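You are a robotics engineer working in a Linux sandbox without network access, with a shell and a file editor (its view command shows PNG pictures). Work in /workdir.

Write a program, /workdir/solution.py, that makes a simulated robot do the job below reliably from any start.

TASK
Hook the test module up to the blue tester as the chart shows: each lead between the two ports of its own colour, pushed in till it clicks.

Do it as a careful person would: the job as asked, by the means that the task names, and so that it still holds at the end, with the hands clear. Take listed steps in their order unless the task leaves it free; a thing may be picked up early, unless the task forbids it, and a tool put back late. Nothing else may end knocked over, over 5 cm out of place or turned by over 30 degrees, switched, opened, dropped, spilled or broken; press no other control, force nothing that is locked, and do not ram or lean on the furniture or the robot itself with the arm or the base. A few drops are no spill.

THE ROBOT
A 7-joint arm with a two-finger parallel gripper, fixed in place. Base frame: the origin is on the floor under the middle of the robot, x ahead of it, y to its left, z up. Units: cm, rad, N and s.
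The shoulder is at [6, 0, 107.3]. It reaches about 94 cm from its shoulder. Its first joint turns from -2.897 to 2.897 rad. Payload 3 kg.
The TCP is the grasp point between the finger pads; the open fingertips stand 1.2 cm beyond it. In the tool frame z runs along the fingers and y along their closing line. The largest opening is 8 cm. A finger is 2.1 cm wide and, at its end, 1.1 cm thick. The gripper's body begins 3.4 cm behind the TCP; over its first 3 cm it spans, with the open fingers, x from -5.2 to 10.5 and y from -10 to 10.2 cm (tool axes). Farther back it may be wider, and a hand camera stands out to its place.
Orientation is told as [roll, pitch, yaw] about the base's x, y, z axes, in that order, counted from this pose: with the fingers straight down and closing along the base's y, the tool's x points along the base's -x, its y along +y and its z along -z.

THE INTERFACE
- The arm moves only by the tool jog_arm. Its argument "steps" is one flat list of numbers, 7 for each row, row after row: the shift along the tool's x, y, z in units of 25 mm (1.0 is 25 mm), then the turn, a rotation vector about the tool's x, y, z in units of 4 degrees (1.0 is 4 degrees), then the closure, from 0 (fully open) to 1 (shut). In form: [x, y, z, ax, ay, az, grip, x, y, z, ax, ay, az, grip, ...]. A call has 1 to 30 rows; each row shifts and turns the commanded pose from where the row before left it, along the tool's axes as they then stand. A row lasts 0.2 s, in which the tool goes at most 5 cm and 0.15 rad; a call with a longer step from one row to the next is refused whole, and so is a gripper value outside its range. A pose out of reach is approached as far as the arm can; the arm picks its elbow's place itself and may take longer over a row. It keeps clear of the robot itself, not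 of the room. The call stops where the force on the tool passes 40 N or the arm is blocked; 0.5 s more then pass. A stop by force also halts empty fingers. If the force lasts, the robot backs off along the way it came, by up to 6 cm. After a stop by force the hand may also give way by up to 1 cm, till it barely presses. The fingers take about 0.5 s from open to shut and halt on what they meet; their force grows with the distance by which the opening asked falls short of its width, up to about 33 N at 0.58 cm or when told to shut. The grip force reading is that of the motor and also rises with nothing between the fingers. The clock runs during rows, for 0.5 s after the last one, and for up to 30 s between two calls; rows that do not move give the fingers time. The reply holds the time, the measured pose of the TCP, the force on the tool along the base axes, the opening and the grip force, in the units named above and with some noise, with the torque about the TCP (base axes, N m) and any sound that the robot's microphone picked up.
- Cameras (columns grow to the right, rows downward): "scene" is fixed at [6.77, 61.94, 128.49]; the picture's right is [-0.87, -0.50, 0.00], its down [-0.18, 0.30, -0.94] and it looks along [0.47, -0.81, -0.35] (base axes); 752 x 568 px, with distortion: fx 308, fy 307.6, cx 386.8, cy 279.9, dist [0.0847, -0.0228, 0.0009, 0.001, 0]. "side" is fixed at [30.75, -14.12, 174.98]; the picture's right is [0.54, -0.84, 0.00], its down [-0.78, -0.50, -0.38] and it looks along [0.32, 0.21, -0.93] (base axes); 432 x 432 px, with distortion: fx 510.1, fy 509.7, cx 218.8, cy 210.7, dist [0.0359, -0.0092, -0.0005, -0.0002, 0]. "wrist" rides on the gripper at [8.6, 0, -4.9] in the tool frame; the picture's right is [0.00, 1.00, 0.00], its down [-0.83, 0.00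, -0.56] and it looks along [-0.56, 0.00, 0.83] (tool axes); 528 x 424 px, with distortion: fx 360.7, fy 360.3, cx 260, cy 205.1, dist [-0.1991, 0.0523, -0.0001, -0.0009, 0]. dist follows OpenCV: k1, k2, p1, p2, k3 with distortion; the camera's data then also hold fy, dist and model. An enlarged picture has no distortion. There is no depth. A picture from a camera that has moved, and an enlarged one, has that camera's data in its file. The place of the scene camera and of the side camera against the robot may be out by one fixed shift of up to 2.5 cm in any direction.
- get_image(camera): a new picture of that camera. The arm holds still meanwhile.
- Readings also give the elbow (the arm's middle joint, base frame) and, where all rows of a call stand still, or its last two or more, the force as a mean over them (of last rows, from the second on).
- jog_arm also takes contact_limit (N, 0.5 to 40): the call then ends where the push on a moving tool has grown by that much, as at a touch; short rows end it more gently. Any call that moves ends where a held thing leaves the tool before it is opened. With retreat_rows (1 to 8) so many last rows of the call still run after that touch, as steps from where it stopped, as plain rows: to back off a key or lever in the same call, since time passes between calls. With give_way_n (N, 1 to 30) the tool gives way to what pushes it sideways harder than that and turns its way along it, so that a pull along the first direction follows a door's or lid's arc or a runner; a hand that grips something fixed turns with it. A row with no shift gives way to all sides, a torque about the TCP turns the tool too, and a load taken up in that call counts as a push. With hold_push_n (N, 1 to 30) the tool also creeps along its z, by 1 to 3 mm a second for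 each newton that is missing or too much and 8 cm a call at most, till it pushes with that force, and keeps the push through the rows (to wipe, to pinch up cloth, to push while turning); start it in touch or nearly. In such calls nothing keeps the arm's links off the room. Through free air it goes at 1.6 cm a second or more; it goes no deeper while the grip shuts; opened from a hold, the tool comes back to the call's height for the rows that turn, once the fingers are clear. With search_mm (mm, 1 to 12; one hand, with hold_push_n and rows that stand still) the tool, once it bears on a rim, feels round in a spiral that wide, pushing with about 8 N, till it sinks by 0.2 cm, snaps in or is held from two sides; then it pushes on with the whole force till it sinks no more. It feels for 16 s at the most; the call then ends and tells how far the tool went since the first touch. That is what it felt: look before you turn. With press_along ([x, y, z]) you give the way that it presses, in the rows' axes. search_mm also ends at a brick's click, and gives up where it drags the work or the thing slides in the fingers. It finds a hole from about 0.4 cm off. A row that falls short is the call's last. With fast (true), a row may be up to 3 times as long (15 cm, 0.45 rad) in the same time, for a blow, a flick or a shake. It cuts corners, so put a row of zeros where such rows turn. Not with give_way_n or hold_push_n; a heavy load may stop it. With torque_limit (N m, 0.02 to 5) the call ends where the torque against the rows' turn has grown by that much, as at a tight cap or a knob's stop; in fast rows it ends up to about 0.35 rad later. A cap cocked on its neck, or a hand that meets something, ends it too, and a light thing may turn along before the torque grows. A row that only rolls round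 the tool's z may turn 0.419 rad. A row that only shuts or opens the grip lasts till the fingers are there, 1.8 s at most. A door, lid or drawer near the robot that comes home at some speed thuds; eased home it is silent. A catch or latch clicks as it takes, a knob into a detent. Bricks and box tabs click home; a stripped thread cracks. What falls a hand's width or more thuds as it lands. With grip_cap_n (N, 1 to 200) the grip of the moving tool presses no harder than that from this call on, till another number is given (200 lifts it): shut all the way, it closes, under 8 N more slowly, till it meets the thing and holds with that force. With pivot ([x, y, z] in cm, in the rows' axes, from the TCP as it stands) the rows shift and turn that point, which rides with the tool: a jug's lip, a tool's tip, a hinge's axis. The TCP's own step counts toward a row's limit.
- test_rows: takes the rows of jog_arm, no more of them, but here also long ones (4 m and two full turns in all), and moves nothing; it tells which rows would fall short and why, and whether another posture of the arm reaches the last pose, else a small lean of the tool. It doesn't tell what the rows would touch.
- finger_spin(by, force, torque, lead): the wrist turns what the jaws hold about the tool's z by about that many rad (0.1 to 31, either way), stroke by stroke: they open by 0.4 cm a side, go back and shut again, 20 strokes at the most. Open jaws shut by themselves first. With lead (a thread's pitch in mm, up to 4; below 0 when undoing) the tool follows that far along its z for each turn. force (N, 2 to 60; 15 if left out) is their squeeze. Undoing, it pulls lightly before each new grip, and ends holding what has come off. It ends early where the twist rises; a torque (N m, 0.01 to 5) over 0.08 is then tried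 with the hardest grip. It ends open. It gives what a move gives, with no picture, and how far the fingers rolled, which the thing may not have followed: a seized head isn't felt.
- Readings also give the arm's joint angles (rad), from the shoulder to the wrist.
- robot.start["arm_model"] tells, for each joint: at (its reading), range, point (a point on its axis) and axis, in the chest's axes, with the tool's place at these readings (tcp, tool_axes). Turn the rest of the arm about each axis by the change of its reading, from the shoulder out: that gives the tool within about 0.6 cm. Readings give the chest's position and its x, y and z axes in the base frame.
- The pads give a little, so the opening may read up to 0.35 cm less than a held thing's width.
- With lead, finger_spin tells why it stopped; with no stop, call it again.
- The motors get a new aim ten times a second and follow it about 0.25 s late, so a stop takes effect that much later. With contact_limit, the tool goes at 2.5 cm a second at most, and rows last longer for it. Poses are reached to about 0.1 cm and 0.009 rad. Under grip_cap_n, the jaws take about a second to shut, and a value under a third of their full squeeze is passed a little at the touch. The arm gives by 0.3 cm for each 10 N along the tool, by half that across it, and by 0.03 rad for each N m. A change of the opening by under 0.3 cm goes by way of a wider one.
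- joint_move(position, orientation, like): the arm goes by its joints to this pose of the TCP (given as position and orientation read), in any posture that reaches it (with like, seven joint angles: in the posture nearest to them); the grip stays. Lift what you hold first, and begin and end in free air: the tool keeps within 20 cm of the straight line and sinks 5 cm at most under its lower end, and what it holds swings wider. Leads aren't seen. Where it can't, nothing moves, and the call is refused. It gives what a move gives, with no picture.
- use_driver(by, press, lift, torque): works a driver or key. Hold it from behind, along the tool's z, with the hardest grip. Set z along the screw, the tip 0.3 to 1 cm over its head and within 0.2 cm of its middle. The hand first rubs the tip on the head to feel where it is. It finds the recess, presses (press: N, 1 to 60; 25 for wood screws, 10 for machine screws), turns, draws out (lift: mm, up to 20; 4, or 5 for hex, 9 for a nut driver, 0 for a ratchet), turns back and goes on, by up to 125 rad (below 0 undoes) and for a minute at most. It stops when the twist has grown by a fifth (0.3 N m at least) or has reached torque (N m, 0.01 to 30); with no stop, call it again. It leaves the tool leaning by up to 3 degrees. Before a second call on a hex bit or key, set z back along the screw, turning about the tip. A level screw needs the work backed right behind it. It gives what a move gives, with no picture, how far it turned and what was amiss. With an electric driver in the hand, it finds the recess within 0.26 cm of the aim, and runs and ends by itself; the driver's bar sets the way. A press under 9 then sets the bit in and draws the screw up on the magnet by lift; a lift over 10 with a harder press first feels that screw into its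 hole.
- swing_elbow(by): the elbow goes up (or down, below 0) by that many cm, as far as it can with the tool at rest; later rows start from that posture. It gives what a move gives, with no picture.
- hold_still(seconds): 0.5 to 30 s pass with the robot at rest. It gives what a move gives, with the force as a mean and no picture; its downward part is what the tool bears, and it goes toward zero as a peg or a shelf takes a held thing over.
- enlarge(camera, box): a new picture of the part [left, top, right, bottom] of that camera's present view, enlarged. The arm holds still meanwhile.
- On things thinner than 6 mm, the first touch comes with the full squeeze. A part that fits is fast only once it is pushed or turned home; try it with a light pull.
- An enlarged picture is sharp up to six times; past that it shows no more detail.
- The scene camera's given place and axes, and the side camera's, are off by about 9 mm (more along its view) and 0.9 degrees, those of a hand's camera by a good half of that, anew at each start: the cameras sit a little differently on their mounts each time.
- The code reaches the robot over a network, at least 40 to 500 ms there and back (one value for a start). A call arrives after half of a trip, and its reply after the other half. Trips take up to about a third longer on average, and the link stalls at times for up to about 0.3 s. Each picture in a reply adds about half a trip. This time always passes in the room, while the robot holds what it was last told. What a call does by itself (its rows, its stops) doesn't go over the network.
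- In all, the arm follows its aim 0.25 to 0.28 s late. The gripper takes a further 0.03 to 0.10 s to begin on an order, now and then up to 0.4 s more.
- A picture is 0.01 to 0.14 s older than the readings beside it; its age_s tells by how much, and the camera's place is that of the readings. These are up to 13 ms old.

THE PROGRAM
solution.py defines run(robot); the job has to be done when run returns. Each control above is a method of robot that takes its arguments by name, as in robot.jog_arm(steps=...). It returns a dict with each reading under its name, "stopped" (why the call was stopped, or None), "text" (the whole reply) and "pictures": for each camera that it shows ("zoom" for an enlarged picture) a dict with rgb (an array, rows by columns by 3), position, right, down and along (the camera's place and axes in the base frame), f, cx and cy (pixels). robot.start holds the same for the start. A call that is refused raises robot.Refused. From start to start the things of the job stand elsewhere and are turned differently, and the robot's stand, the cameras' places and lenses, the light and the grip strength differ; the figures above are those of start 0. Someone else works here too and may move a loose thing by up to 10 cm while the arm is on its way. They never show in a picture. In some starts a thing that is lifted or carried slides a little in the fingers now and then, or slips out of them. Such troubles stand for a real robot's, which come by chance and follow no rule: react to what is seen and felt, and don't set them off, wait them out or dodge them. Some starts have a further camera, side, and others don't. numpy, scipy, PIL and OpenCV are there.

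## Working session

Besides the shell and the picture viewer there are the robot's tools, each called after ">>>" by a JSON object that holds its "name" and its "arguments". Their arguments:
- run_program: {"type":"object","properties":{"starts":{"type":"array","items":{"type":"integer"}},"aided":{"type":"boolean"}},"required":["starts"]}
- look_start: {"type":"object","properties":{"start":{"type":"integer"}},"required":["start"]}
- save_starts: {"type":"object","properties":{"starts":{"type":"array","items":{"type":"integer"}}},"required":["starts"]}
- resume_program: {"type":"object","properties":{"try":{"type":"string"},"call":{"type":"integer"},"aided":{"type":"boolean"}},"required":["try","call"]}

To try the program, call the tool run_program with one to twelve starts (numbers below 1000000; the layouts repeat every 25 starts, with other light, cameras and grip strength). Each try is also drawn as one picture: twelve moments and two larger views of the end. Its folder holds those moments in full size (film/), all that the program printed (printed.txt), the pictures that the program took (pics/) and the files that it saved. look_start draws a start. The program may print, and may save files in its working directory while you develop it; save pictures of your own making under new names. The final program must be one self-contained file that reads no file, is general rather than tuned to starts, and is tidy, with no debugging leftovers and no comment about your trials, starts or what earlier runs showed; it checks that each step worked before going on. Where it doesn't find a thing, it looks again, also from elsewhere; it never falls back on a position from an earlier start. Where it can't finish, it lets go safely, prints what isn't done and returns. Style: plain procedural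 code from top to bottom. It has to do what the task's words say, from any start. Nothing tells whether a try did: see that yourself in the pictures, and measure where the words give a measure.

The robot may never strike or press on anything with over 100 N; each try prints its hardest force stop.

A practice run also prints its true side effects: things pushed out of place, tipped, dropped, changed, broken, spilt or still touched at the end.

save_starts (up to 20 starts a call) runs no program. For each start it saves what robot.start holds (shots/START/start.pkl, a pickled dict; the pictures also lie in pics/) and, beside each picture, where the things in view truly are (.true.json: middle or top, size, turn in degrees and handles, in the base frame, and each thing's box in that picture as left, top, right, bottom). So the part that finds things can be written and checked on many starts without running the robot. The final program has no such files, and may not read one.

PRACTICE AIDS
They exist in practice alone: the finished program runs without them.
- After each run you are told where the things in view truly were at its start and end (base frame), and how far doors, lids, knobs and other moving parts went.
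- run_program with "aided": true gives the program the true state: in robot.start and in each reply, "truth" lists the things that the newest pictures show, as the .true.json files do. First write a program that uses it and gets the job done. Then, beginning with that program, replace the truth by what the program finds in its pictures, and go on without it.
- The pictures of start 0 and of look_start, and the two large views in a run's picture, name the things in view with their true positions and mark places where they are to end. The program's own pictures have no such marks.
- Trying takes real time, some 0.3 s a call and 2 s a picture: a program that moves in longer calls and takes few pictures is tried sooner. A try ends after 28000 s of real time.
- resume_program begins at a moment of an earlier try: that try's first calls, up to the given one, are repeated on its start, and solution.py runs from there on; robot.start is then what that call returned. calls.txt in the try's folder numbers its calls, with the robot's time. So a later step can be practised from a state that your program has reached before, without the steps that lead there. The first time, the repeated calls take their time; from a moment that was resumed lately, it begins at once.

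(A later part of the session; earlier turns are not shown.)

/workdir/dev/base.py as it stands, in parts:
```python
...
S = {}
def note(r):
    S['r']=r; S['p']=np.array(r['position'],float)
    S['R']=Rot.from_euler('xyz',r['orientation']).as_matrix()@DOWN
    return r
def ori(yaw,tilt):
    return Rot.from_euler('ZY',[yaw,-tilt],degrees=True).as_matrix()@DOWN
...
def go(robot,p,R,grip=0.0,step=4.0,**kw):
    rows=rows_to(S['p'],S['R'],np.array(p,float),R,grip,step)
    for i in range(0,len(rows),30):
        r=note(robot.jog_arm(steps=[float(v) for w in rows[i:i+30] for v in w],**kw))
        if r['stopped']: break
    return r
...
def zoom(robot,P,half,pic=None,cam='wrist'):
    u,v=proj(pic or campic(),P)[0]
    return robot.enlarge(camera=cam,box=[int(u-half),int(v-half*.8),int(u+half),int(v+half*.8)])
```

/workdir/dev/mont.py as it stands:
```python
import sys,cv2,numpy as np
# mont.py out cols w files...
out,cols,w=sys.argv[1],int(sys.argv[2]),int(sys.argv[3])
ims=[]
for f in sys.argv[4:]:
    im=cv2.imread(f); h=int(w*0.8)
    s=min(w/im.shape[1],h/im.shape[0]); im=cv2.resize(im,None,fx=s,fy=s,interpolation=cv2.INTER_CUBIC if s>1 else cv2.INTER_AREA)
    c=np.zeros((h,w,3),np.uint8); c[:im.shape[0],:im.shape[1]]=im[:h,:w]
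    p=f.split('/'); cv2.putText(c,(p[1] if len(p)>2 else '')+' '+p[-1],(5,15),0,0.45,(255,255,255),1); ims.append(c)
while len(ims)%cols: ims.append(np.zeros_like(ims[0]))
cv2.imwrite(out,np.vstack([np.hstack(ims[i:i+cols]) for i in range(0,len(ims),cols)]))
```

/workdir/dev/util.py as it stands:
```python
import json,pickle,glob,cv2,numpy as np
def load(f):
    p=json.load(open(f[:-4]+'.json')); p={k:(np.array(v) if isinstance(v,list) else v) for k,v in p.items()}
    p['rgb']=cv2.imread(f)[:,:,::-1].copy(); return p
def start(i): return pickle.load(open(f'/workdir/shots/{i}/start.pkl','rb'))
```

```bash
cd /workdir; cat $(ls -d runs/* | tail -1)/printed.txt | cut -c1-220
```

```text
face 10 4.39 stopped in row 12: the force on the tool changed by as much as was asked; the commanded pose now lies on the row's line, as far along as the tool got [1.1, 0.6, -0.2] [0.0, -0.01, 0.0]
face 25 2.89 stopped in row 19: the force on the tool changed by as much as was asked; the commanded pose now lies on the row's line, as far along as the tool got [-1.4, -0.8, 0.9] [0.07, -0.07, 0.07]
face 30 2.3 stopped in row 21: the force on the tool changed by as much as was asked; the commanded pose now lies on the row's line, as far along as the tool got [-5.7, 1.3, 1.8] [0.01, -0.47, 0.11]
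face 35 1.75 stopped in row 24: the force on the tool changed by as much as was asked; the commanded pose now lies on the row's line, as far along as the tool got [-1.4, 0.8, -1.0] [-0.04, -0.04, 0.02]
face 40 1.63 stopped in row 24: the force on the tool changed by as much as was asked; the commanded pose now lies on the row's line, as far along as the tool got [-0.6, 0.0, 0.1] [0.02, 0.02, -0.01]
table 1.0 0 1.22 stopped in row 22: the force on the tool changed by as much as was asked; the commanded pose now lies on the row's line, as far along as the tool got [0.1, 0.7, 0.9] [0.04, -0.02, -0.01]
table 1.0 20 1.49 stopped in row 21: the force on the tool changed by as much as was asked; the commanded pose now lies on the row's line, as far along as the tool got [-0.2, -0.3, 1.0] [0.01, -0.02, -0.04]
table 1.0 28 1.54 stopped in row 19: the force on the tool changed by as much as was asked; the commanded pose now lies on the row's line, as far along as the tool got [0.1, 0.8, 0.4] [-0.04, -0.03, 0.0]
table 1.0 32 1.58 stopped in row 20: the force on the tool changed by as much as was asked; the commanded pose now lies on the row's line, as far along as the tool got [0.6, -0.3, 0.3] [0.03, 0.02, 0.0]
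table 1.0 36 1.63 stopped in row 18: the force on the tool changed by as much as was asked; the commanded pose now lies on the row's line, as far along as the tool got [-0.2, 0.4, -0.1] [0.01, -0.02, 0.04]
table 1.0 40 2.35 stopped in row 16: the force on the tool changed by as much as was asked; the commanded pose now lies on the row's line, as far along as the tool got [0.2, 0.3, 0.5] [0.0, 0.01, -0.01]
table 0.6 0 1.21 stopped in row 22: the force on the tool changed by as much as was asked; the commanded pose now lies on the row's line, as far along as the tool got [0.1, -0.4, 0.6] [0.02, 0.0, -0.02]
table 0.6 20 1.49 stopped in row 21: the force on the tool changed by as much as was asked; the commanded pose now lies on the row's line, as far along as the tool got [-0.5, -0.2, 0.8] [0.0, 0.04, 0.01]
table 0.6 28 1.56 stopped in row 20: the force on the tool changed by as much as was asked; the commanded pose now lies on the row's line, as far along as the tool got [-0.7, 0.6, 0.8] [0.04, 0.01, 0.01]
table 0.6 32 1.58 stopped in row 21: the force on the tool changed by as much as was asked; the commanded pose now lies on the row's line, as far along as the tool got [0.0, -1.3, -0.2] [0.04, 0.02, 0.02]
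table 0.6 36 1.63 stopped in row 19: the force on the tool changed by as much as was asked; the commanded pose now lies on the row's line, as far along as the tool got [0.7, 0.6, 0.1] [0.01, -0.04, -0.02]
table 0.6 40 2.36 stopped in row 15: the force on the tool changed by as much as was asked; the commanded pose now lies on the row's line, as far along as the tool got [0.6, -0.7, 0.2] [-0.01, 0.04, 0.0]
time: 124.3
position: [62.24, -38.02, 76.36]
orientation: [0.002, -0.698, -0.349]
wrist_force: [0.6, -0.7, 0.2]
moment: [-0.01, 0.04, 0.0]
opening: 3.21
grasp_force: 0.0
joint angles: [-0.934, 0.904, 0.295, 1.986, -0.194, -0.368, -0.272]
elbow: [25.53, -22.7, 120.76]
joints allow a turn about the tool's z of: [3.84, -4.538]
chest position: [0.0, -0.0, 107.31]
chest axes: [[1.0, 0.0, 0.0], [0.0, 1.0, 0.0], [0.0, 0.0, 1.0]]
stopped in row 15: the force on the tool changed by as much as was asked; the commanded pose now lies on the row's line, as far along as the tool got
```

```bash
cd /workdir; cat dev/base.py > solution.py; cat >> solution.py <<'E'
def dirv(y): return np.array([np.cos(np.radians(y)),np.sin(np.radians(y)),0])
def show(tag,r): print(tag,r['time'],r['position'],r['orientation'],r['wrist_force'],r['moment'],r['opening'],r['grasp_force'],[l for l in r['text'].split('\n')[12:] if l],{k:r[k] for k in r if 'sound' in k})
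def do(robot,c,pyaw,big,port,yaw):
    th=30; sc=robot.start['pictures']['scene']; sd=robot.start['pictures']['side']
    d=dirv(pyaw); front=np.array(c)+d*(1.4 if big else 1.8); pin=1.6 if big else 0.9
    g=front-2.4*d; g[2]=75.65
    go(robot,[S['p'][0],S['p'][1],92],S['R'],0.5)
    go(robot,g+[0,0,14],ori(pyaw,th),0.5)
    go(robot,g+[0,0,2],ori(pyaw,th),0.5)
    r=go(robot,g,ori(pyaw,th),0.5,step=0.5,contact_limit=4); show('down',r)
    r=go(robot,S['p'],S['R'],1.0); show('shut',r)
    dz=S['p'][2]-c[2]
    robot.get_image(camera='wrist')
    r=go(robot,g+[0,0,8],ori(pyaw,th),1.0,step=2); show('up',r)
    n=dirv(yaw); goal=np.array(port)-n*2.4+[0,0,dz]
    r=go(robot,goal-n*6+[0,0,4],ori(yaw,th),1.0,step=2); show('carried',r)
    r=go(robot,goal-n*(pin+0.6),ori(yaw,th),1.0,step=2); show('pre',r)
    r=go(robot,goal-n*(pin+0.6),ori(yaw,th),1.0,step=2); show('pre',r)
    robot.get_image(camera='wrist'); zoom(robot,port,60,sc,'scene')
    cmd=S['p'].copy()
    for i in range(14):
        v=S['R'].T@n*0.2/2.5
        r=note(robot.jog_arm(steps=list(v)+[0,0,0,1]+[0,0,0,0,0,0,1]*3)); print('  left',round((goal-S['p'])@n,2),np.round(np.array(r['wrist_force'])@np.array([n,np.cross([0,0,1],n),[0,0,1]]).T,1),r['stopped'],r['text'].split('\n')[12:])
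        if -np.array(r['wrist_force'])@n>25: break
    print(r['text'])
    zoom(robot,port,60,sc,'scene')
    r=go(robot,S['p'],S['R'],0.62); show('open',r)
    r=go(robot,S['p']+[0,0,4]-n*2,S['R'],0.62,step=1); show('away',r)
    r=go(robot,S['p']+[0,0,10]-n*4,S['R'],0.62); show('away',r)
    robot.get_image(camera='wrist')
def run(robot):
    note(robot.start); S['w0']=robot.start['pictures']['wrist']
    do(robot,[45.2,29.6,75],94,True,[70.07,33.89,78.6],9.85)
    do(robot,[57.4,-23.6,74.85],-88,False,[68.63,-21.59,78.6],-8.93)
E
```

```text
(no output)
```

>>> {"name": "run_program", "arguments": {"starts": [0]}}

```text
start 0: the program ran to its end; ended at 88 s after 59 calls; force stops 0; side effects: none; picture: runs/006_start0/film.png
truly, at the start (base frame, cm): red lead middle [48.0, 0.0, 74.4]; red plug middle [45.2, 29.6, 75.0], turned -180.0 degrees; red plug middle [50.9, -29.7, 75.0], turned -178.0 degrees; black lead middle [50.9, 8.0, 74.4]; black plug middle [49.6, 37.8, 75.0], turned 177.0 degrees; black plug middle [52.2, -21.8, 75.0], turned 178.0 degrees; yellow lead middle [57.3, 5.9, 74.3]; yellow plug middle [57.3, 35.4, 74.8], turned 2.0 degrees; yellow plug middle [57.4, -23.6, 74.8], turned 2.0 degrees; blue lead middle [64.4, 13.6, 74.3]; blue plug middle [64.8, 43.1, 74.8], turned 1.0 degrees; blue plug middle [64.1, -15.9, 74.8], turned 1.0 degrees
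truly, at the end (base frame, cm): red lead middle [52.7, 12.2, 75.4]; red plug middle [68.5, 33.6, 78.7], turned 8.0 degrees; red plug middle [49.1, -16.6, 75.0], turned 171.0 degrees; black lead middle [50.9, 8.0, 74.4]; black plug middle [49.6, 37.8, 75.0], turned 177.0 degrees; black plug middle [52.2, -21.8, 75.0], turned 173.0 degrees; yellow lead middle [56.3, 1.9, 75.0]; yellow plug middle [57.3, 30.8, 74.8], turned -3.0 degrees; yellow plug middle [66.8, -21.4, 78.7], turned 168.0 degrees; blue lead middle [64.4, 13.6, 74.3]; blue plug middle [64.8, 43.1, 74.8], turned 1.0 degrees; blue plug middle [64.1, -15.9, 74.8], turned 1.0 degrees; blue tester middle [77.7, -11.7, 80.5], turned -99.0 degrees
83.74] [0.0, -0.524, -1.534] [0.1, -0.5, 0.2] [-0.06, 0.0, 0.0] 1.53 33.1 [] {}
carried 60.8 [60.22, -20.29, 83.3] [0.0, -0.52, -0.155] [0.0, 0.3, 0.3] [0.02, -0.04, -0.02] 1.54 32.3 [] {}
pre 62.4 [64.91, -21.14, 79.25] [-0.002, -0.531, -0.155] [0.7, -0.3, -0.2] [-0.02, 0.03, 0.03] 1.53 32.7 [] {}
pre 63.4 [64.68, -20.95, 79.31] [0.0, -0.518, -0.157] [0.3, 0.8, -0.1] [0.02, -0.03, 0.0] 1.53 33.2 [] {}
  left 1.37 [-0.6 -0.5  0.2] None ['chest axes: [[1.0, 0.0, 0.0], [0.0, 1.0, 0.0], [0.0, 0.0, 1.0]]']
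  left 1.21 [ 0.2 -0.6 -1.5] None ['chest axes: [[1.0, 0.0, 0.0], [0.0, 1.0, 0.0], [0.0, 0.0, 1.0]]']
  left 1.04 [-1.  -2.4 -0.9] None ['chest axes: [[1.0, 0.0, 0.0001], [0.0, 1.0, 0.0], [-0.0001, 0.0, 1.0]]']
  left 0.85 [-2.9 -1.5  0.3] None ['chest axes: [[1.0, 0.0, 0.0001], [0.0, 1.0, 0.0], [-0.0001, 0.0, 1.0]]']
  left 0.75 [-4.4 -0.9  0.5] None ['chest axes: [[1.0, 0.0, 0.0001], [0.0, 1.0, 0.0], [-0.0001, 0.0, 1.0]]']
  left 0.68 [-7.9 -1.3  0.6] None ['chest axes: [[1.0, 0.0, 0.0002], [0.0, 1.0, 0.0], [-0.0002, 0.0, 1.0]]']
  left 0.57 [-11.5  -2.    1.6] None ['chest axes: [[1.0, 0.0, 0.0003], [0.0, 1.0, 0.0], [-0.0003, 0.0, 1.0]]']
  left 0.35 [-10.   -1.1   1.1] None ['chest axes: [[1.0, 0.0, 0.0002], [0.0, 1.0, 0.0], [-0.0002, 0.0, 1.0]]']
  left 0.2 [-13.1  -0.7   1.6] None ['chest axes: [[1.0, 0.0, 0.0003], [0.0, 1.0, 0.0], [-0.0003, 0.0, 1.0]]', 'heard: snap']
  left 0.2 [-19.7  -0.1   2.5] None ['chest axes: [[1.0, 0.0, 0.0005], [0.0, 1.0, -0.0001], [-0.0005, 0.0001, 1.0]]']
  left 0.19 [-25.5   0.7   2.2] None ['chest axes: [[1.0, 0.0, 0.0006], [0.0, 1.0, -0.0001], [-0.0006, 0.0001, 1.0]]']
time: 81.7
position: [66.06, -21.27, 79.42]
orientation: [-0.003, -0.506, -0.157]
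wrist_force: [-25.1, 4.7, 2.2]
mean force: [-24.9, 4.42, 3.68]
moment: [0.02, 0.19, 0.07]
opening: 1.53
grasp_force: 33.2
joint angles: [0.354, 0.808, -0.635, 1.958, 1.73, 0.368, -1.482]
elbow: [33.65, 5.11, 124.38]
joints allow a turn about the tool's z of: [3.491, -2.269]
chest position: [-0.07, 0.01, 107.31]
chest axes: [[1.0, 0.0, 0.0006], [0.0, 1.0, -0.0001], [-0.0006, 0.0001, 1.0]]
open 83.8 [66.08, -21.22, 79.34] [-0.003, -0.506, -0.155] [-0.5, 0.5, 0.5] [0.03, 0.0, 0.01] 3.01 0.1 ['chest axes: [[1.0, 0.0, 0.0], [0.0, 1.0, 0.0], [0.0, 0.0, 1.0]]'] {}
away 85.6 [64.81, -20.96, 83.31] [-0.002, -0.522, -0.157] [0.2, -0.1, -0.1] [0.03, 0.01, 0.03] 3.01 0.1 [] {}
away 87.0 [60.8, -20.39, 93.42] [-0.002, -0.522, -0.155] [-0.5, 0.7, -0.2] [-0.03, 0.02, -0.03] 3.01 0.0 [] {}
```

```bash
cd /workdir; D=$(ls -d runs/* | tail -1); cat $D/printed.txt | cut -c1-220;  python3 dev/mont.py /tmp/m.png 4 470 $(ls $D/pics/*.png | grep -v 000_) $D/film/11*
```

```text
down 8.7 [45.44, 28.65, 75.69] [0.0, -0.524, 1.637] [-0.1, -0.5, -0.1] [0.0, -0.01, 0.0] 4.03 0.0 [] {}
shut 9.9 [45.44, 28.65, 75.7] [0.0, -0.524, 1.637] [1.0, -0.1, -0.1] [0.01, 0.0, 0.0] 1.94 33.1 ['chest axes: [[1.0, 0.0, 0.0], [0.0, 1.0, 0.0], [0.0, 0.0, 1.0]]'] {}
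up 11.9 [45.28, 28.53, 83.56] [-0.002, -0.524, 1.646] [-0.2, 0.4, 0.5] [0.04, 0.08, 0.03] 1.94 32.8 [] {}
carried 15.1 [61.6, 32.48, 83.31] [0.003, -0.527, 0.168] [-0.6, -0.1, -0.6] [-0.02, -0.05, 0.06] 1.94 33.0 [] {}
pre 16.5 [65.66, 32.96, 79.31] [0.0, -0.524, 0.168] [0.6, -0.1, -0.3] [-0.02, 0.0, 0.01] 1.94 33.2 [] {}
pre 17.5 [65.51, 33.09, 79.28] [0.0, -0.522, 0.176] [0.2, -1.2, 0.4] [-0.01, -0.01, 0.05] 1.94 33.1 [] {}
  left 2.03 [ 0.3 -0.8 -1.1] None ['chest axes: [[1.0, 0.0, 0.0], [0.0, 1.0, 0.0], [0.0, 0.0, 1.0]]']
  left 1.86 [ 0.1 -0.9  0. ] None ['chest axes: [[1.0, 0.0, 0.0], [0.0, 1.0, 0.0], [0.0, 0.0, 1.0]]']
  left 1.67 [-0.1 -0.3 -0.6] None ['chest axes: [[1.0, 0.0, 0.0], [0.0, 1.0, 0.0], [0.0, 0.0, 1.0]]']
  left 1.57 [-0.8 -0.5 -0.1] None ['chest axes: [[1.0, 0.0, 0.0], [0.0, 1.0, 0.0], [0.0, 0.0, 1.0]]']
  left 1.37 [-2.1 -3.4 -3.3] None ['chest axes: [[1.0, 0.0, 0.0], [0.0, 1.0, 0.0001], [0.0, -0.0001, 1.0]]']
  left 1.21 [-4.2 -3.3 -1.7] None ['chest axes: [[1.0, 0.0, 0.0], [0.0, 1.0, 0.0001], [0.0, -0.0001, 1.0]]']
  left 0.94 [-4.4 -2.4 -2.1] None ['chest axes: [[1.0, 0.0, 0.0], [0.0, 1.0, 0.0001], [0.0, -0.0001, 1.0]]']
  left 0.79 [-4.6 -2.5 -2.8] None ['chest axes: [[1.0, 0.0, 0.0001], [0.0, 1.0, 0.0001], [-0.0001, -0.0001, 1.0]]']
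  left 0.73 [-9.8 -2.6 -1.3] None ['chest axes: [[1.0, 0.0, 0.0002], [0.0, 1.0, 0.0001], [-0.0002, -0.0001, 1.0]]']
  left 0.65 [-13.1  -4.6   1.2] None ['chest axes: [[1.0, 0.0, 0.0003], [0.0, 1.0, 0.0002], [-0.0003, -0.0002, 1.0]]']
  left 0.54 [-16.5  -6.3   3.3] None ['chest axes: [[1.0, 0.0, 0.0004], [0.0, 1.0, 0.0002], [-0.0004, -0.0002, 1.0]]']
  left 0.27 [-13.3  -4.5   1.8] None ['chest axes: [[1.0, 0.0, 0.0003], [0.0, 1.0, 0.0002], [-0.0003, -0.0002, 1.0]]', 'heard: snap']
  left 0.16 [-16.  -6.   2.] None ['chest axes: [[1.0, 0.0, 0.0004], [0.0, 1.0, 0.0002], [-0.0004, -0.0002, 1.0]]']
  left 0.15 [-20.4  -3.9   3.2] None ['chest axes: [[1.0, 0.0, 0.0005], [0.0, 1.0, 0.0002], [-0.0005, -0.0002, 1.0]]']
time: 40.5
position: [67.56, 33.44, 79.3]
orientation: [-0.002, -0.512, 0.173]
wrist_force: [-19.4, -7.3, 3.2]
mean force: [-18.45, -7.49, 2.45]
moment: [0.0, 0.13, -0.11]
opening: 1.94
grasp_force: 32.6
joint angles: [1.148, 0.955, -0.588, 1.784, 1.1, 0.164, -0.358]
elbow: [22.51, 25.61, 120.05]
joints allow a turn about the tool's z of: [2.443, -4.887]
chest position: [-0.05, -0.02, 107.31]
chest axes: [[1.0, 0.0, 0.0005], [0.0, 1.0, 0.0002], [-0.0005, -0.0002, 1.0]]
open 42.6 [67.59, 33.44, 79.28] [-0.002, -0.508, 0.174] [0.2, 0.7, 0.4] [-0.04, -0.02, 0.0] 3.05 0.1 ['chest axes: [[1.0, 0.0, 0.0], [0.0, 1.0, 0.0], [0.0, 0.0, 1.0]]'] {}
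away 44.4 [66.17, 33.31, 83.17] [0.004, -0.517, 0.173] [-0.5, 0.4, 0.7] [-0.02, 0.01, 0.02] 3.05 0.2 [] {}
away 45.8 [62.09, 32.77, 93.35] [0.004, -0.517, 0.173] [-0.4, -0.4, -0.2] [0.0, 0.0, -0.01] 3.05 0.1 [] {}
down 54.4 [57.52, -22.75, 75.58] [0.0, -0.524, -1.534] [0.9, 0.4, 0.7] [0.0, 0.0, 0.01] 4.04 0.0 [] {}
shut 55.6 [57.51, -22.74, 75.55] [0.0, -0.524, -1.534] [0.1, 0.5, 2.7] [0.0, 0.0, -0.01] 1.54 33.0 ['chest axes: [[1.0, 0.0, 0.0], [0.0, 1.0, 0.0], [0.0, 0.0, 1.0]]'] {}
up 57.8 [57.33, -23.02, 83.74] [0.0, -0.524, -1.534] [0.1, -0.5, 0.2] [-0.06, 0.0, 0.0] 1.53 33.1 [] {}
carried 60.8 [60.22, -20.29, 83.3] [0.0, -0.52, -0.155] [0.0, 0.3, 0.3] [0.02, -0.04, -0.02] 1.54 32.3 [] {}
pre 62.4 [64.91, -21.14, 79.25] [-0.002, -0.531, -0.155] [0.7, -0.3, -0.2] [-0.02, 0.03, 0.03] 1.53 32.7 [] {}
pre 63.4 [64.68, -20.95, 79.31] [0.0, -0.518, -0.157] [0.3, 0.8, -0.1] [0.02, -0.03, 0.0] 1.53 33.2 [] {}
  left 1.37 [-0.6 -0.5  0.2] None ['chest axes: [[1.0, 0.0, 0.0], [0.0, 1.0, 0.0], [0.0, 0.0, 1.0]]']
  left 1.21 [ 0.2 -0.6 -1.5] None ['chest axes: [[1.0, 0.0, 0.0], [0.0, 1.0, 0.0], [0.0, 0.0, 1.0]]']
  left 1.04 [-1.  -2.4 -0.9] None ['chest axes: [[1.0, 0.0, 0.0001], [0.0, 1.0, 0.0], [-0.0001, 0.0, 1.0]]']
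  left 0.85 [-2.9 -1.5  0.3] None ['chest axes: [[1.0, 0.0, 0.0001], [0.0, 1.0, 0.0], [-0.0001, 0.0, 1.0]]']
  left 0.75 [-4.4 -0.9  0.5] None ['chest axes: [[1.0, 0.0, 0.0001], [0.0, 1.0, 0.0], [-0.0001, 0.0, 1.0]]']
  left 0.68 [-7.9 -1.3  0.6] None ['chest axes: [[1.0, 0.0, 0.0002], [0.0, 1.0, 0.0], [-0.0002, 0.0, 1.0]]']
  left 0.57 [-11.5  -2.    1.6] None ['chest axes: [[1.0, 0.0, 0.0003], [0.0, 1.0, 0.0], [-0.0003, 0.0, 1.0]]']
  left 0.35 [-10.   -1.1   1.1] None ['chest axes: [[1.0, 0.0, 0.0002], [0.0, 1.0, 0.0], [-0.0002, 0.0, 1.0]]']
  left 0.2 [-13.1  -0.7   1.6] None ['chest axes: [[1.0, 0.0, 0.0003], [0.0, 1.0, 0.0], [-0.0003, 0.0, 1.0]]', 'heard: snap']
  left 0.2 [-19.7  -0.1   2.5] None ['chest axes: [[1.0, 0.0, 0.0005], [0.0, 1.0, -0.0001], [-0.0005, 0.0001, 1.0]]']
  left 0.19 [-25.5   0.7   2.2] None ['chest axes: [[1.0, 0.0, 0.0006], [0.0, 1.0, -0.0001], [-0.0006, 0.0001, 1.0]]']
time: 81.7
position: [66.06, -21.27, 79.42]
orientation: [-0.003, -0.506, -0.157]
wrist_force: [-25.1, 4.7, 2.2]
mean force: [-24.9, 4.42, 3.68]
moment: [0.02, 0.19, 0.07]
opening: 1.53
grasp_force: 33.2
joint angles: [0.354, 0.808, -0.635, 1.958, 1.73, 0.368, -1.482]
elbow: [33.65, 5.11, 124.38]
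joints allow a turn about the tool's z of: [3.491, -2.269]
chest position: [-0.07, 0.01, 107.31]
chest axes: [[1.0, 0.0, 0.0006], [0.0, 1.0, -0.0001], [-0.0006, 0.0001, 1.0]]
open 83.8 [66.08, -21.22, 79.34] [-0.003, -0.506, -0.155] [-0.5, 0.5, 0.5] [0.03, 0.0, 0.01] 3.01 0.1 ['chest axes: [[1.0, 0.0, 0.0], [0.0, 1.0, 0.0], [0.0, 0.0, 1.0]]'] {}
away 85.6 [64.81, -20.96, 83.31] [-0.002, -0.522, -0.157] [0.2, -0.1, -0.1] [0.03, 0.01, 0.03] 3.01 0.1 [] {}
away 87.0 [60.8, -20.39, 93.42] [-0.002, -0.522, -0.155] [-0.5, 0.7, -0.2] [-0.03, 0.02, -0.03] 3.01 0.0 [] {}
```

View /tmp/m.png

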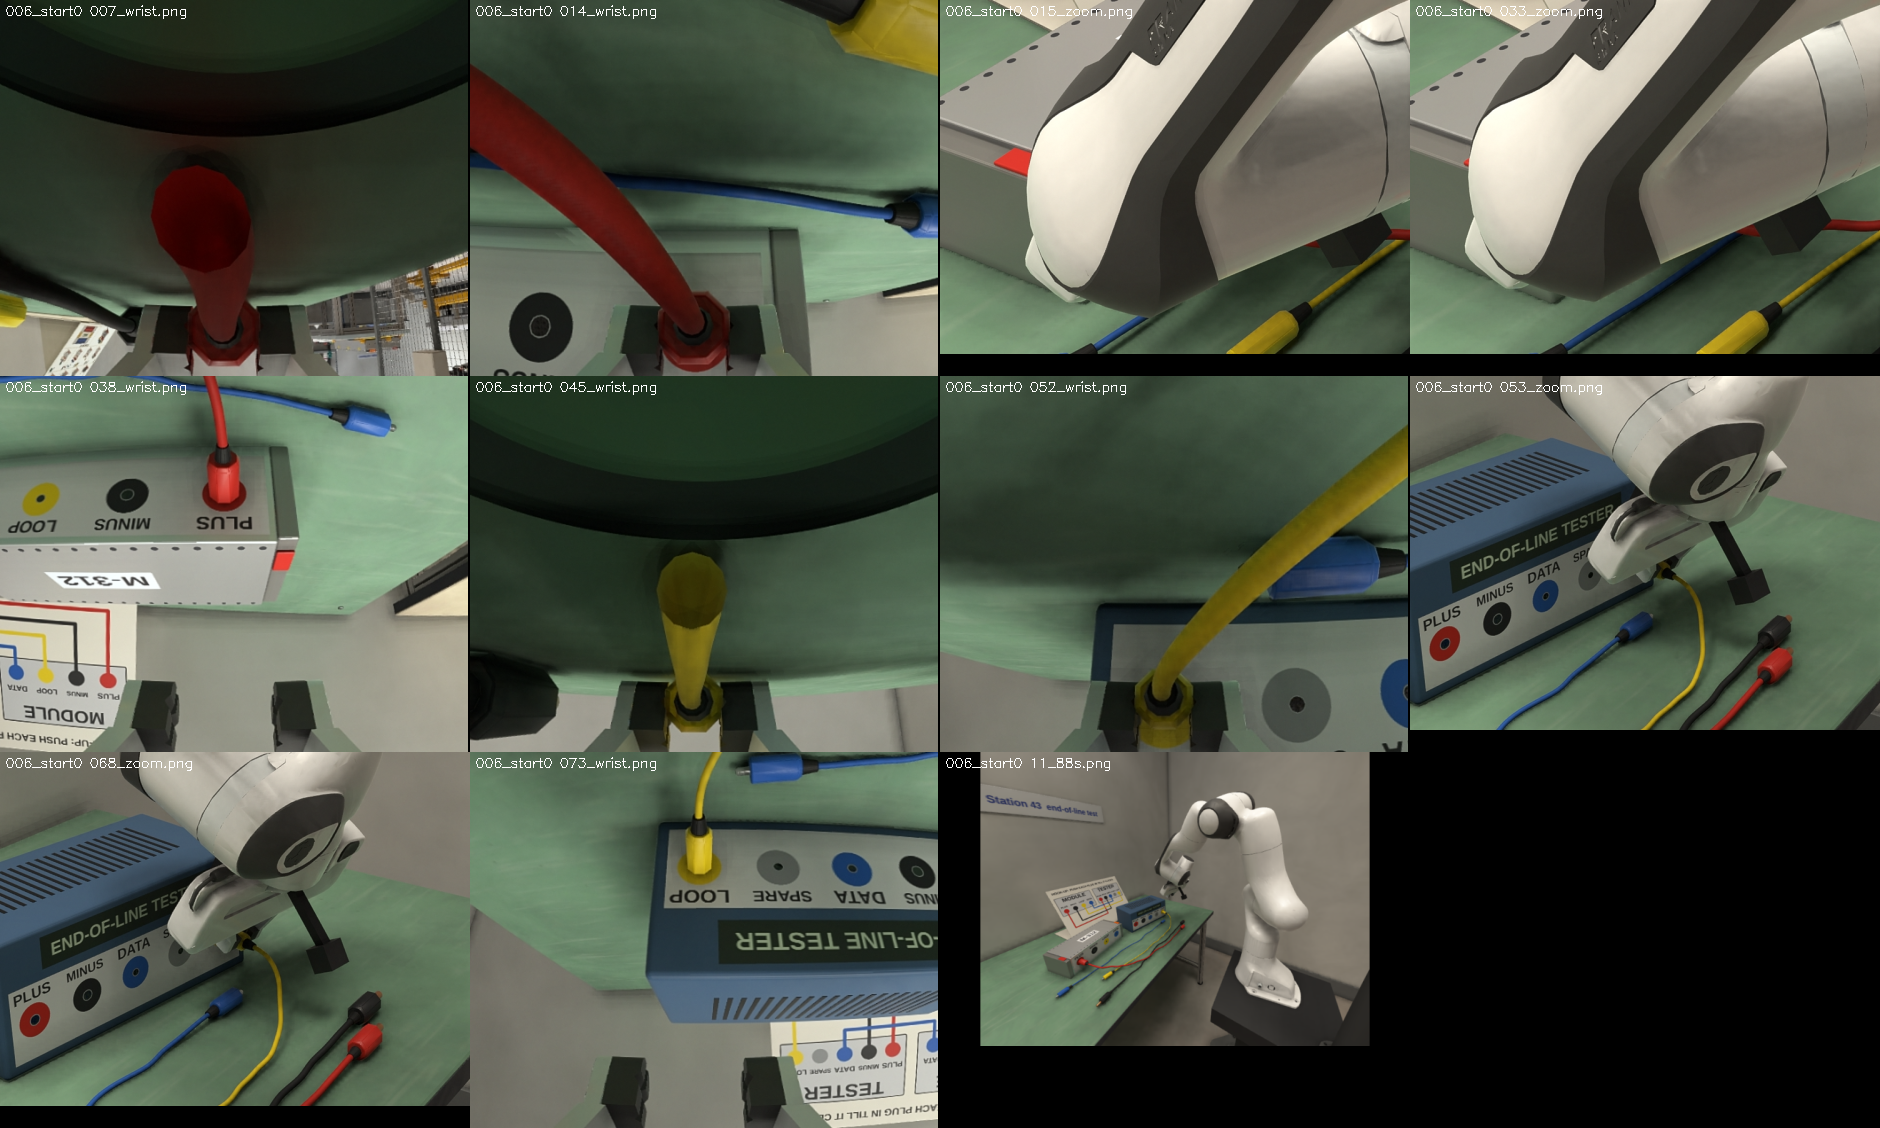

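```bash
cd /workdir; cat > /tmp/a.py <<'E'
import sys; sys.path.insert(0,'dev')
from util import *; from base import *
# colour statistics of table and plugs in the start pictures
for i in list(range(0,30)):
    s=start(i); p=s['pictures']['wrist']; f=p['rgb'].astype(float)
    m=(f[...,1]>1.08*f[...,0])&(f[...,1]>1.05*f[...,2])&(f[...,1]>40)&(f[...,2]>.5*f[...,1])
    t=np.median(f[m],0); g=np.array([100,140,105])/t
    o=f'{i} {m.mean():.2f} table {t}'
    seen=set()
    for th in json.load(open(f'shots/{i}/pics/000_wrist.true.json'))['things']:
        if 'plug' in th['name'] and 'box' in th and th['name'] not in seen:
            l,tp,r,b=th['box']
            if l<0 or tp<0 or r>527 or b>423: continue
            x=(f[tp:b,l:r]*g).reshape(-1,3); c=x/(x.sum(1,keepdims=True)+1)
            k={'red':c[:,0],'yel':-c[:,2],'blu':c[:,2],'bla':-c[:,1]-x.sum(1)/2000}[th['name'][:3]]
            x=x[k>np.percentile(k,70)]; seen.add(th['name'])
            o+=f" {th['name'][:3]}{np.median(x,0).round().astype(int)}"
    print(o, 'noise',np.median(np.abs(np.diff(f[...,1],axis=1))[m[:,1:]]))
E
python3 /tmp/a.py
```

```text
0 0.44 table [103. 130. 103.] red[130  37  25] bla[30 34 31] yel[183 178  33] blu[ 39  84 140] noise 1.0
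1 0.34 table [77. 97. 83.] red[173  51  40] bla[39 43 38] yel[218 214  59] blu[ 56 104 156] noise 1.0
2 0.35 table [ 87. 101.  80.] red[166  50  37] bla[32 36 29] yel[207 202  37] blu[ 52  98 154] noise 1.0
3 0.38 table [ 85. 111.  98.] red[162  64  51] bla[39 45 40] yel[214 213  57] blu[ 56 102 152] noise 1.0
4 0.33 table [ 83. 106.  91.] red[169  52  40] bla[37 42 37] yel[214 207  53] blu[ 41  79 130] noise 1.0
5 0.46 table [81. 95. 73.] red[172  50  37] bla[36 40 35] yel[214 206  42] blu[ 48  96 160] noise 1.0
6 0.36 table [ 82. 103.  86.] red[161  48  37] bla[35 39 34] yel[235 228  63] blu[ 59 110 166] noise 1.0
7 0.36 table [ 87. 104.  83.] red[164  51  38] bla[43 46 38] yel[211 201  42] blu[ 46  92 151] noise 1.0
8 0.35 table [ 83. 108.  91.] red[183  58  46] bla[40 45 40] yel[207 198  43] blu[ 47  93 152] noise 1.0
9 0.41 table [ 85. 101.  80.] red[167  50  37] bla[36 40 34] yel[215 208  41] blu[ 51  98 156] noise 1.0
10 0.37 table [ 88. 112.  90.] red[165  50  38] bla[43 48 40] yel[208 201  42] blu[ 55 105 164] noise 1.0
11 0.43 table [ 97. 118.  93.] red[159  49  36] bla[43 51 43] yel[202 195  41] blu[ 42  84 134] noise 1.0
12 0.24 table [120. 141. 115.] red[179  60  47] bla[40 45 38] yel[211 213  49] blu[ 55  99 152] noise 1.0
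13 0.45 table [ 87. 103.  83.] red[175  53  40] yel[209 203  39] blu[ 46  92 157] noise 1.0
14 0.36 table [116. 141. 119.] red[144  44  34] bla[30 33 29] yel[188 184  42] blu[ 41  82 137] noise 1.0
15 0.43 table [ 80. 100.  79.] red[172  48  36] bla[35 41 35] yel[212 204  40] blu[ 45  91 152] noise 1.0
16 0.44 table [102. 128. 112.] red[160  50  40] bla[37 44 39] yel[224 220  58] blu[ 44  85 135] noise 1.0
17 0.53 table [ 81. 104.  89.] red[169  51  39] bla[40 46 41] yel[219 211  46] blu[ 48  94 153] noise 1.0
18 0.35 table [108. 137. 116.] red[174  53  41] bla[36 41 36] yel[209 211  50] blu[ 47  99 158] noise 1.0
19 0.31 table [82. 98. 78.] red[157  47  35] bla[38 44 36] yel[195 187  35] blu[ 45  91 145] noise 1.0
20 0.33 table [113. 133. 107.] red[156  49  39] bla[38 42 37] yel[186 181  39] blu[ 46  92 143] noise 1.0
21 0.48 table [ 91. 110.  87.] red[163  48  37] bla[37 42 36] yel[205 199  37] blu[ 46  94 159] noise 1.0
22 0.46 table [ 98. 122. 100.] red[155  48  38] bla[34 38 34] yel[202 196  41] blu[ 39  80 136] noise 1.0
23 0.39 table [ 83. 103.  82.] red[167  50  37] bla[39 39 33] yel[220 216  54] blu[ 46  94 154] noise 1.0
24 0.19 table [81. 96. 74.] red[165  50  38] bla[37 41 34] yel[183 176  38] blu[ 49  92 145] noise 1.0
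25 0.48 table [102. 127. 108.] red[163  52  41] bla[39 42 35] yel[205 197  45] blu[ 48  92 149] noise 1.0
26 0.39 table [ 89. 113.  94.] red[163  51  40] bla[40 45 39] yel[211 204  54] blu[ 53  99 155] noise 1.0
27 0.28 table [ 97. 113.  91.] red[141  40  30] bla[33 38 32] yel[158 155  32] blu[ 46  89 143] noise 1.0
28 0.40 table [ 99. 123. 106.] red[142  47  35] bla[29 34 29] yel[185 183  44] blu[ 38  81 124] noise 1.0
29 0.32 table [76. 90. 74.] red[161  47  35] bla[36 40 35] yel[213 207  45] blu[ 41  81 136] noise 1.0
```

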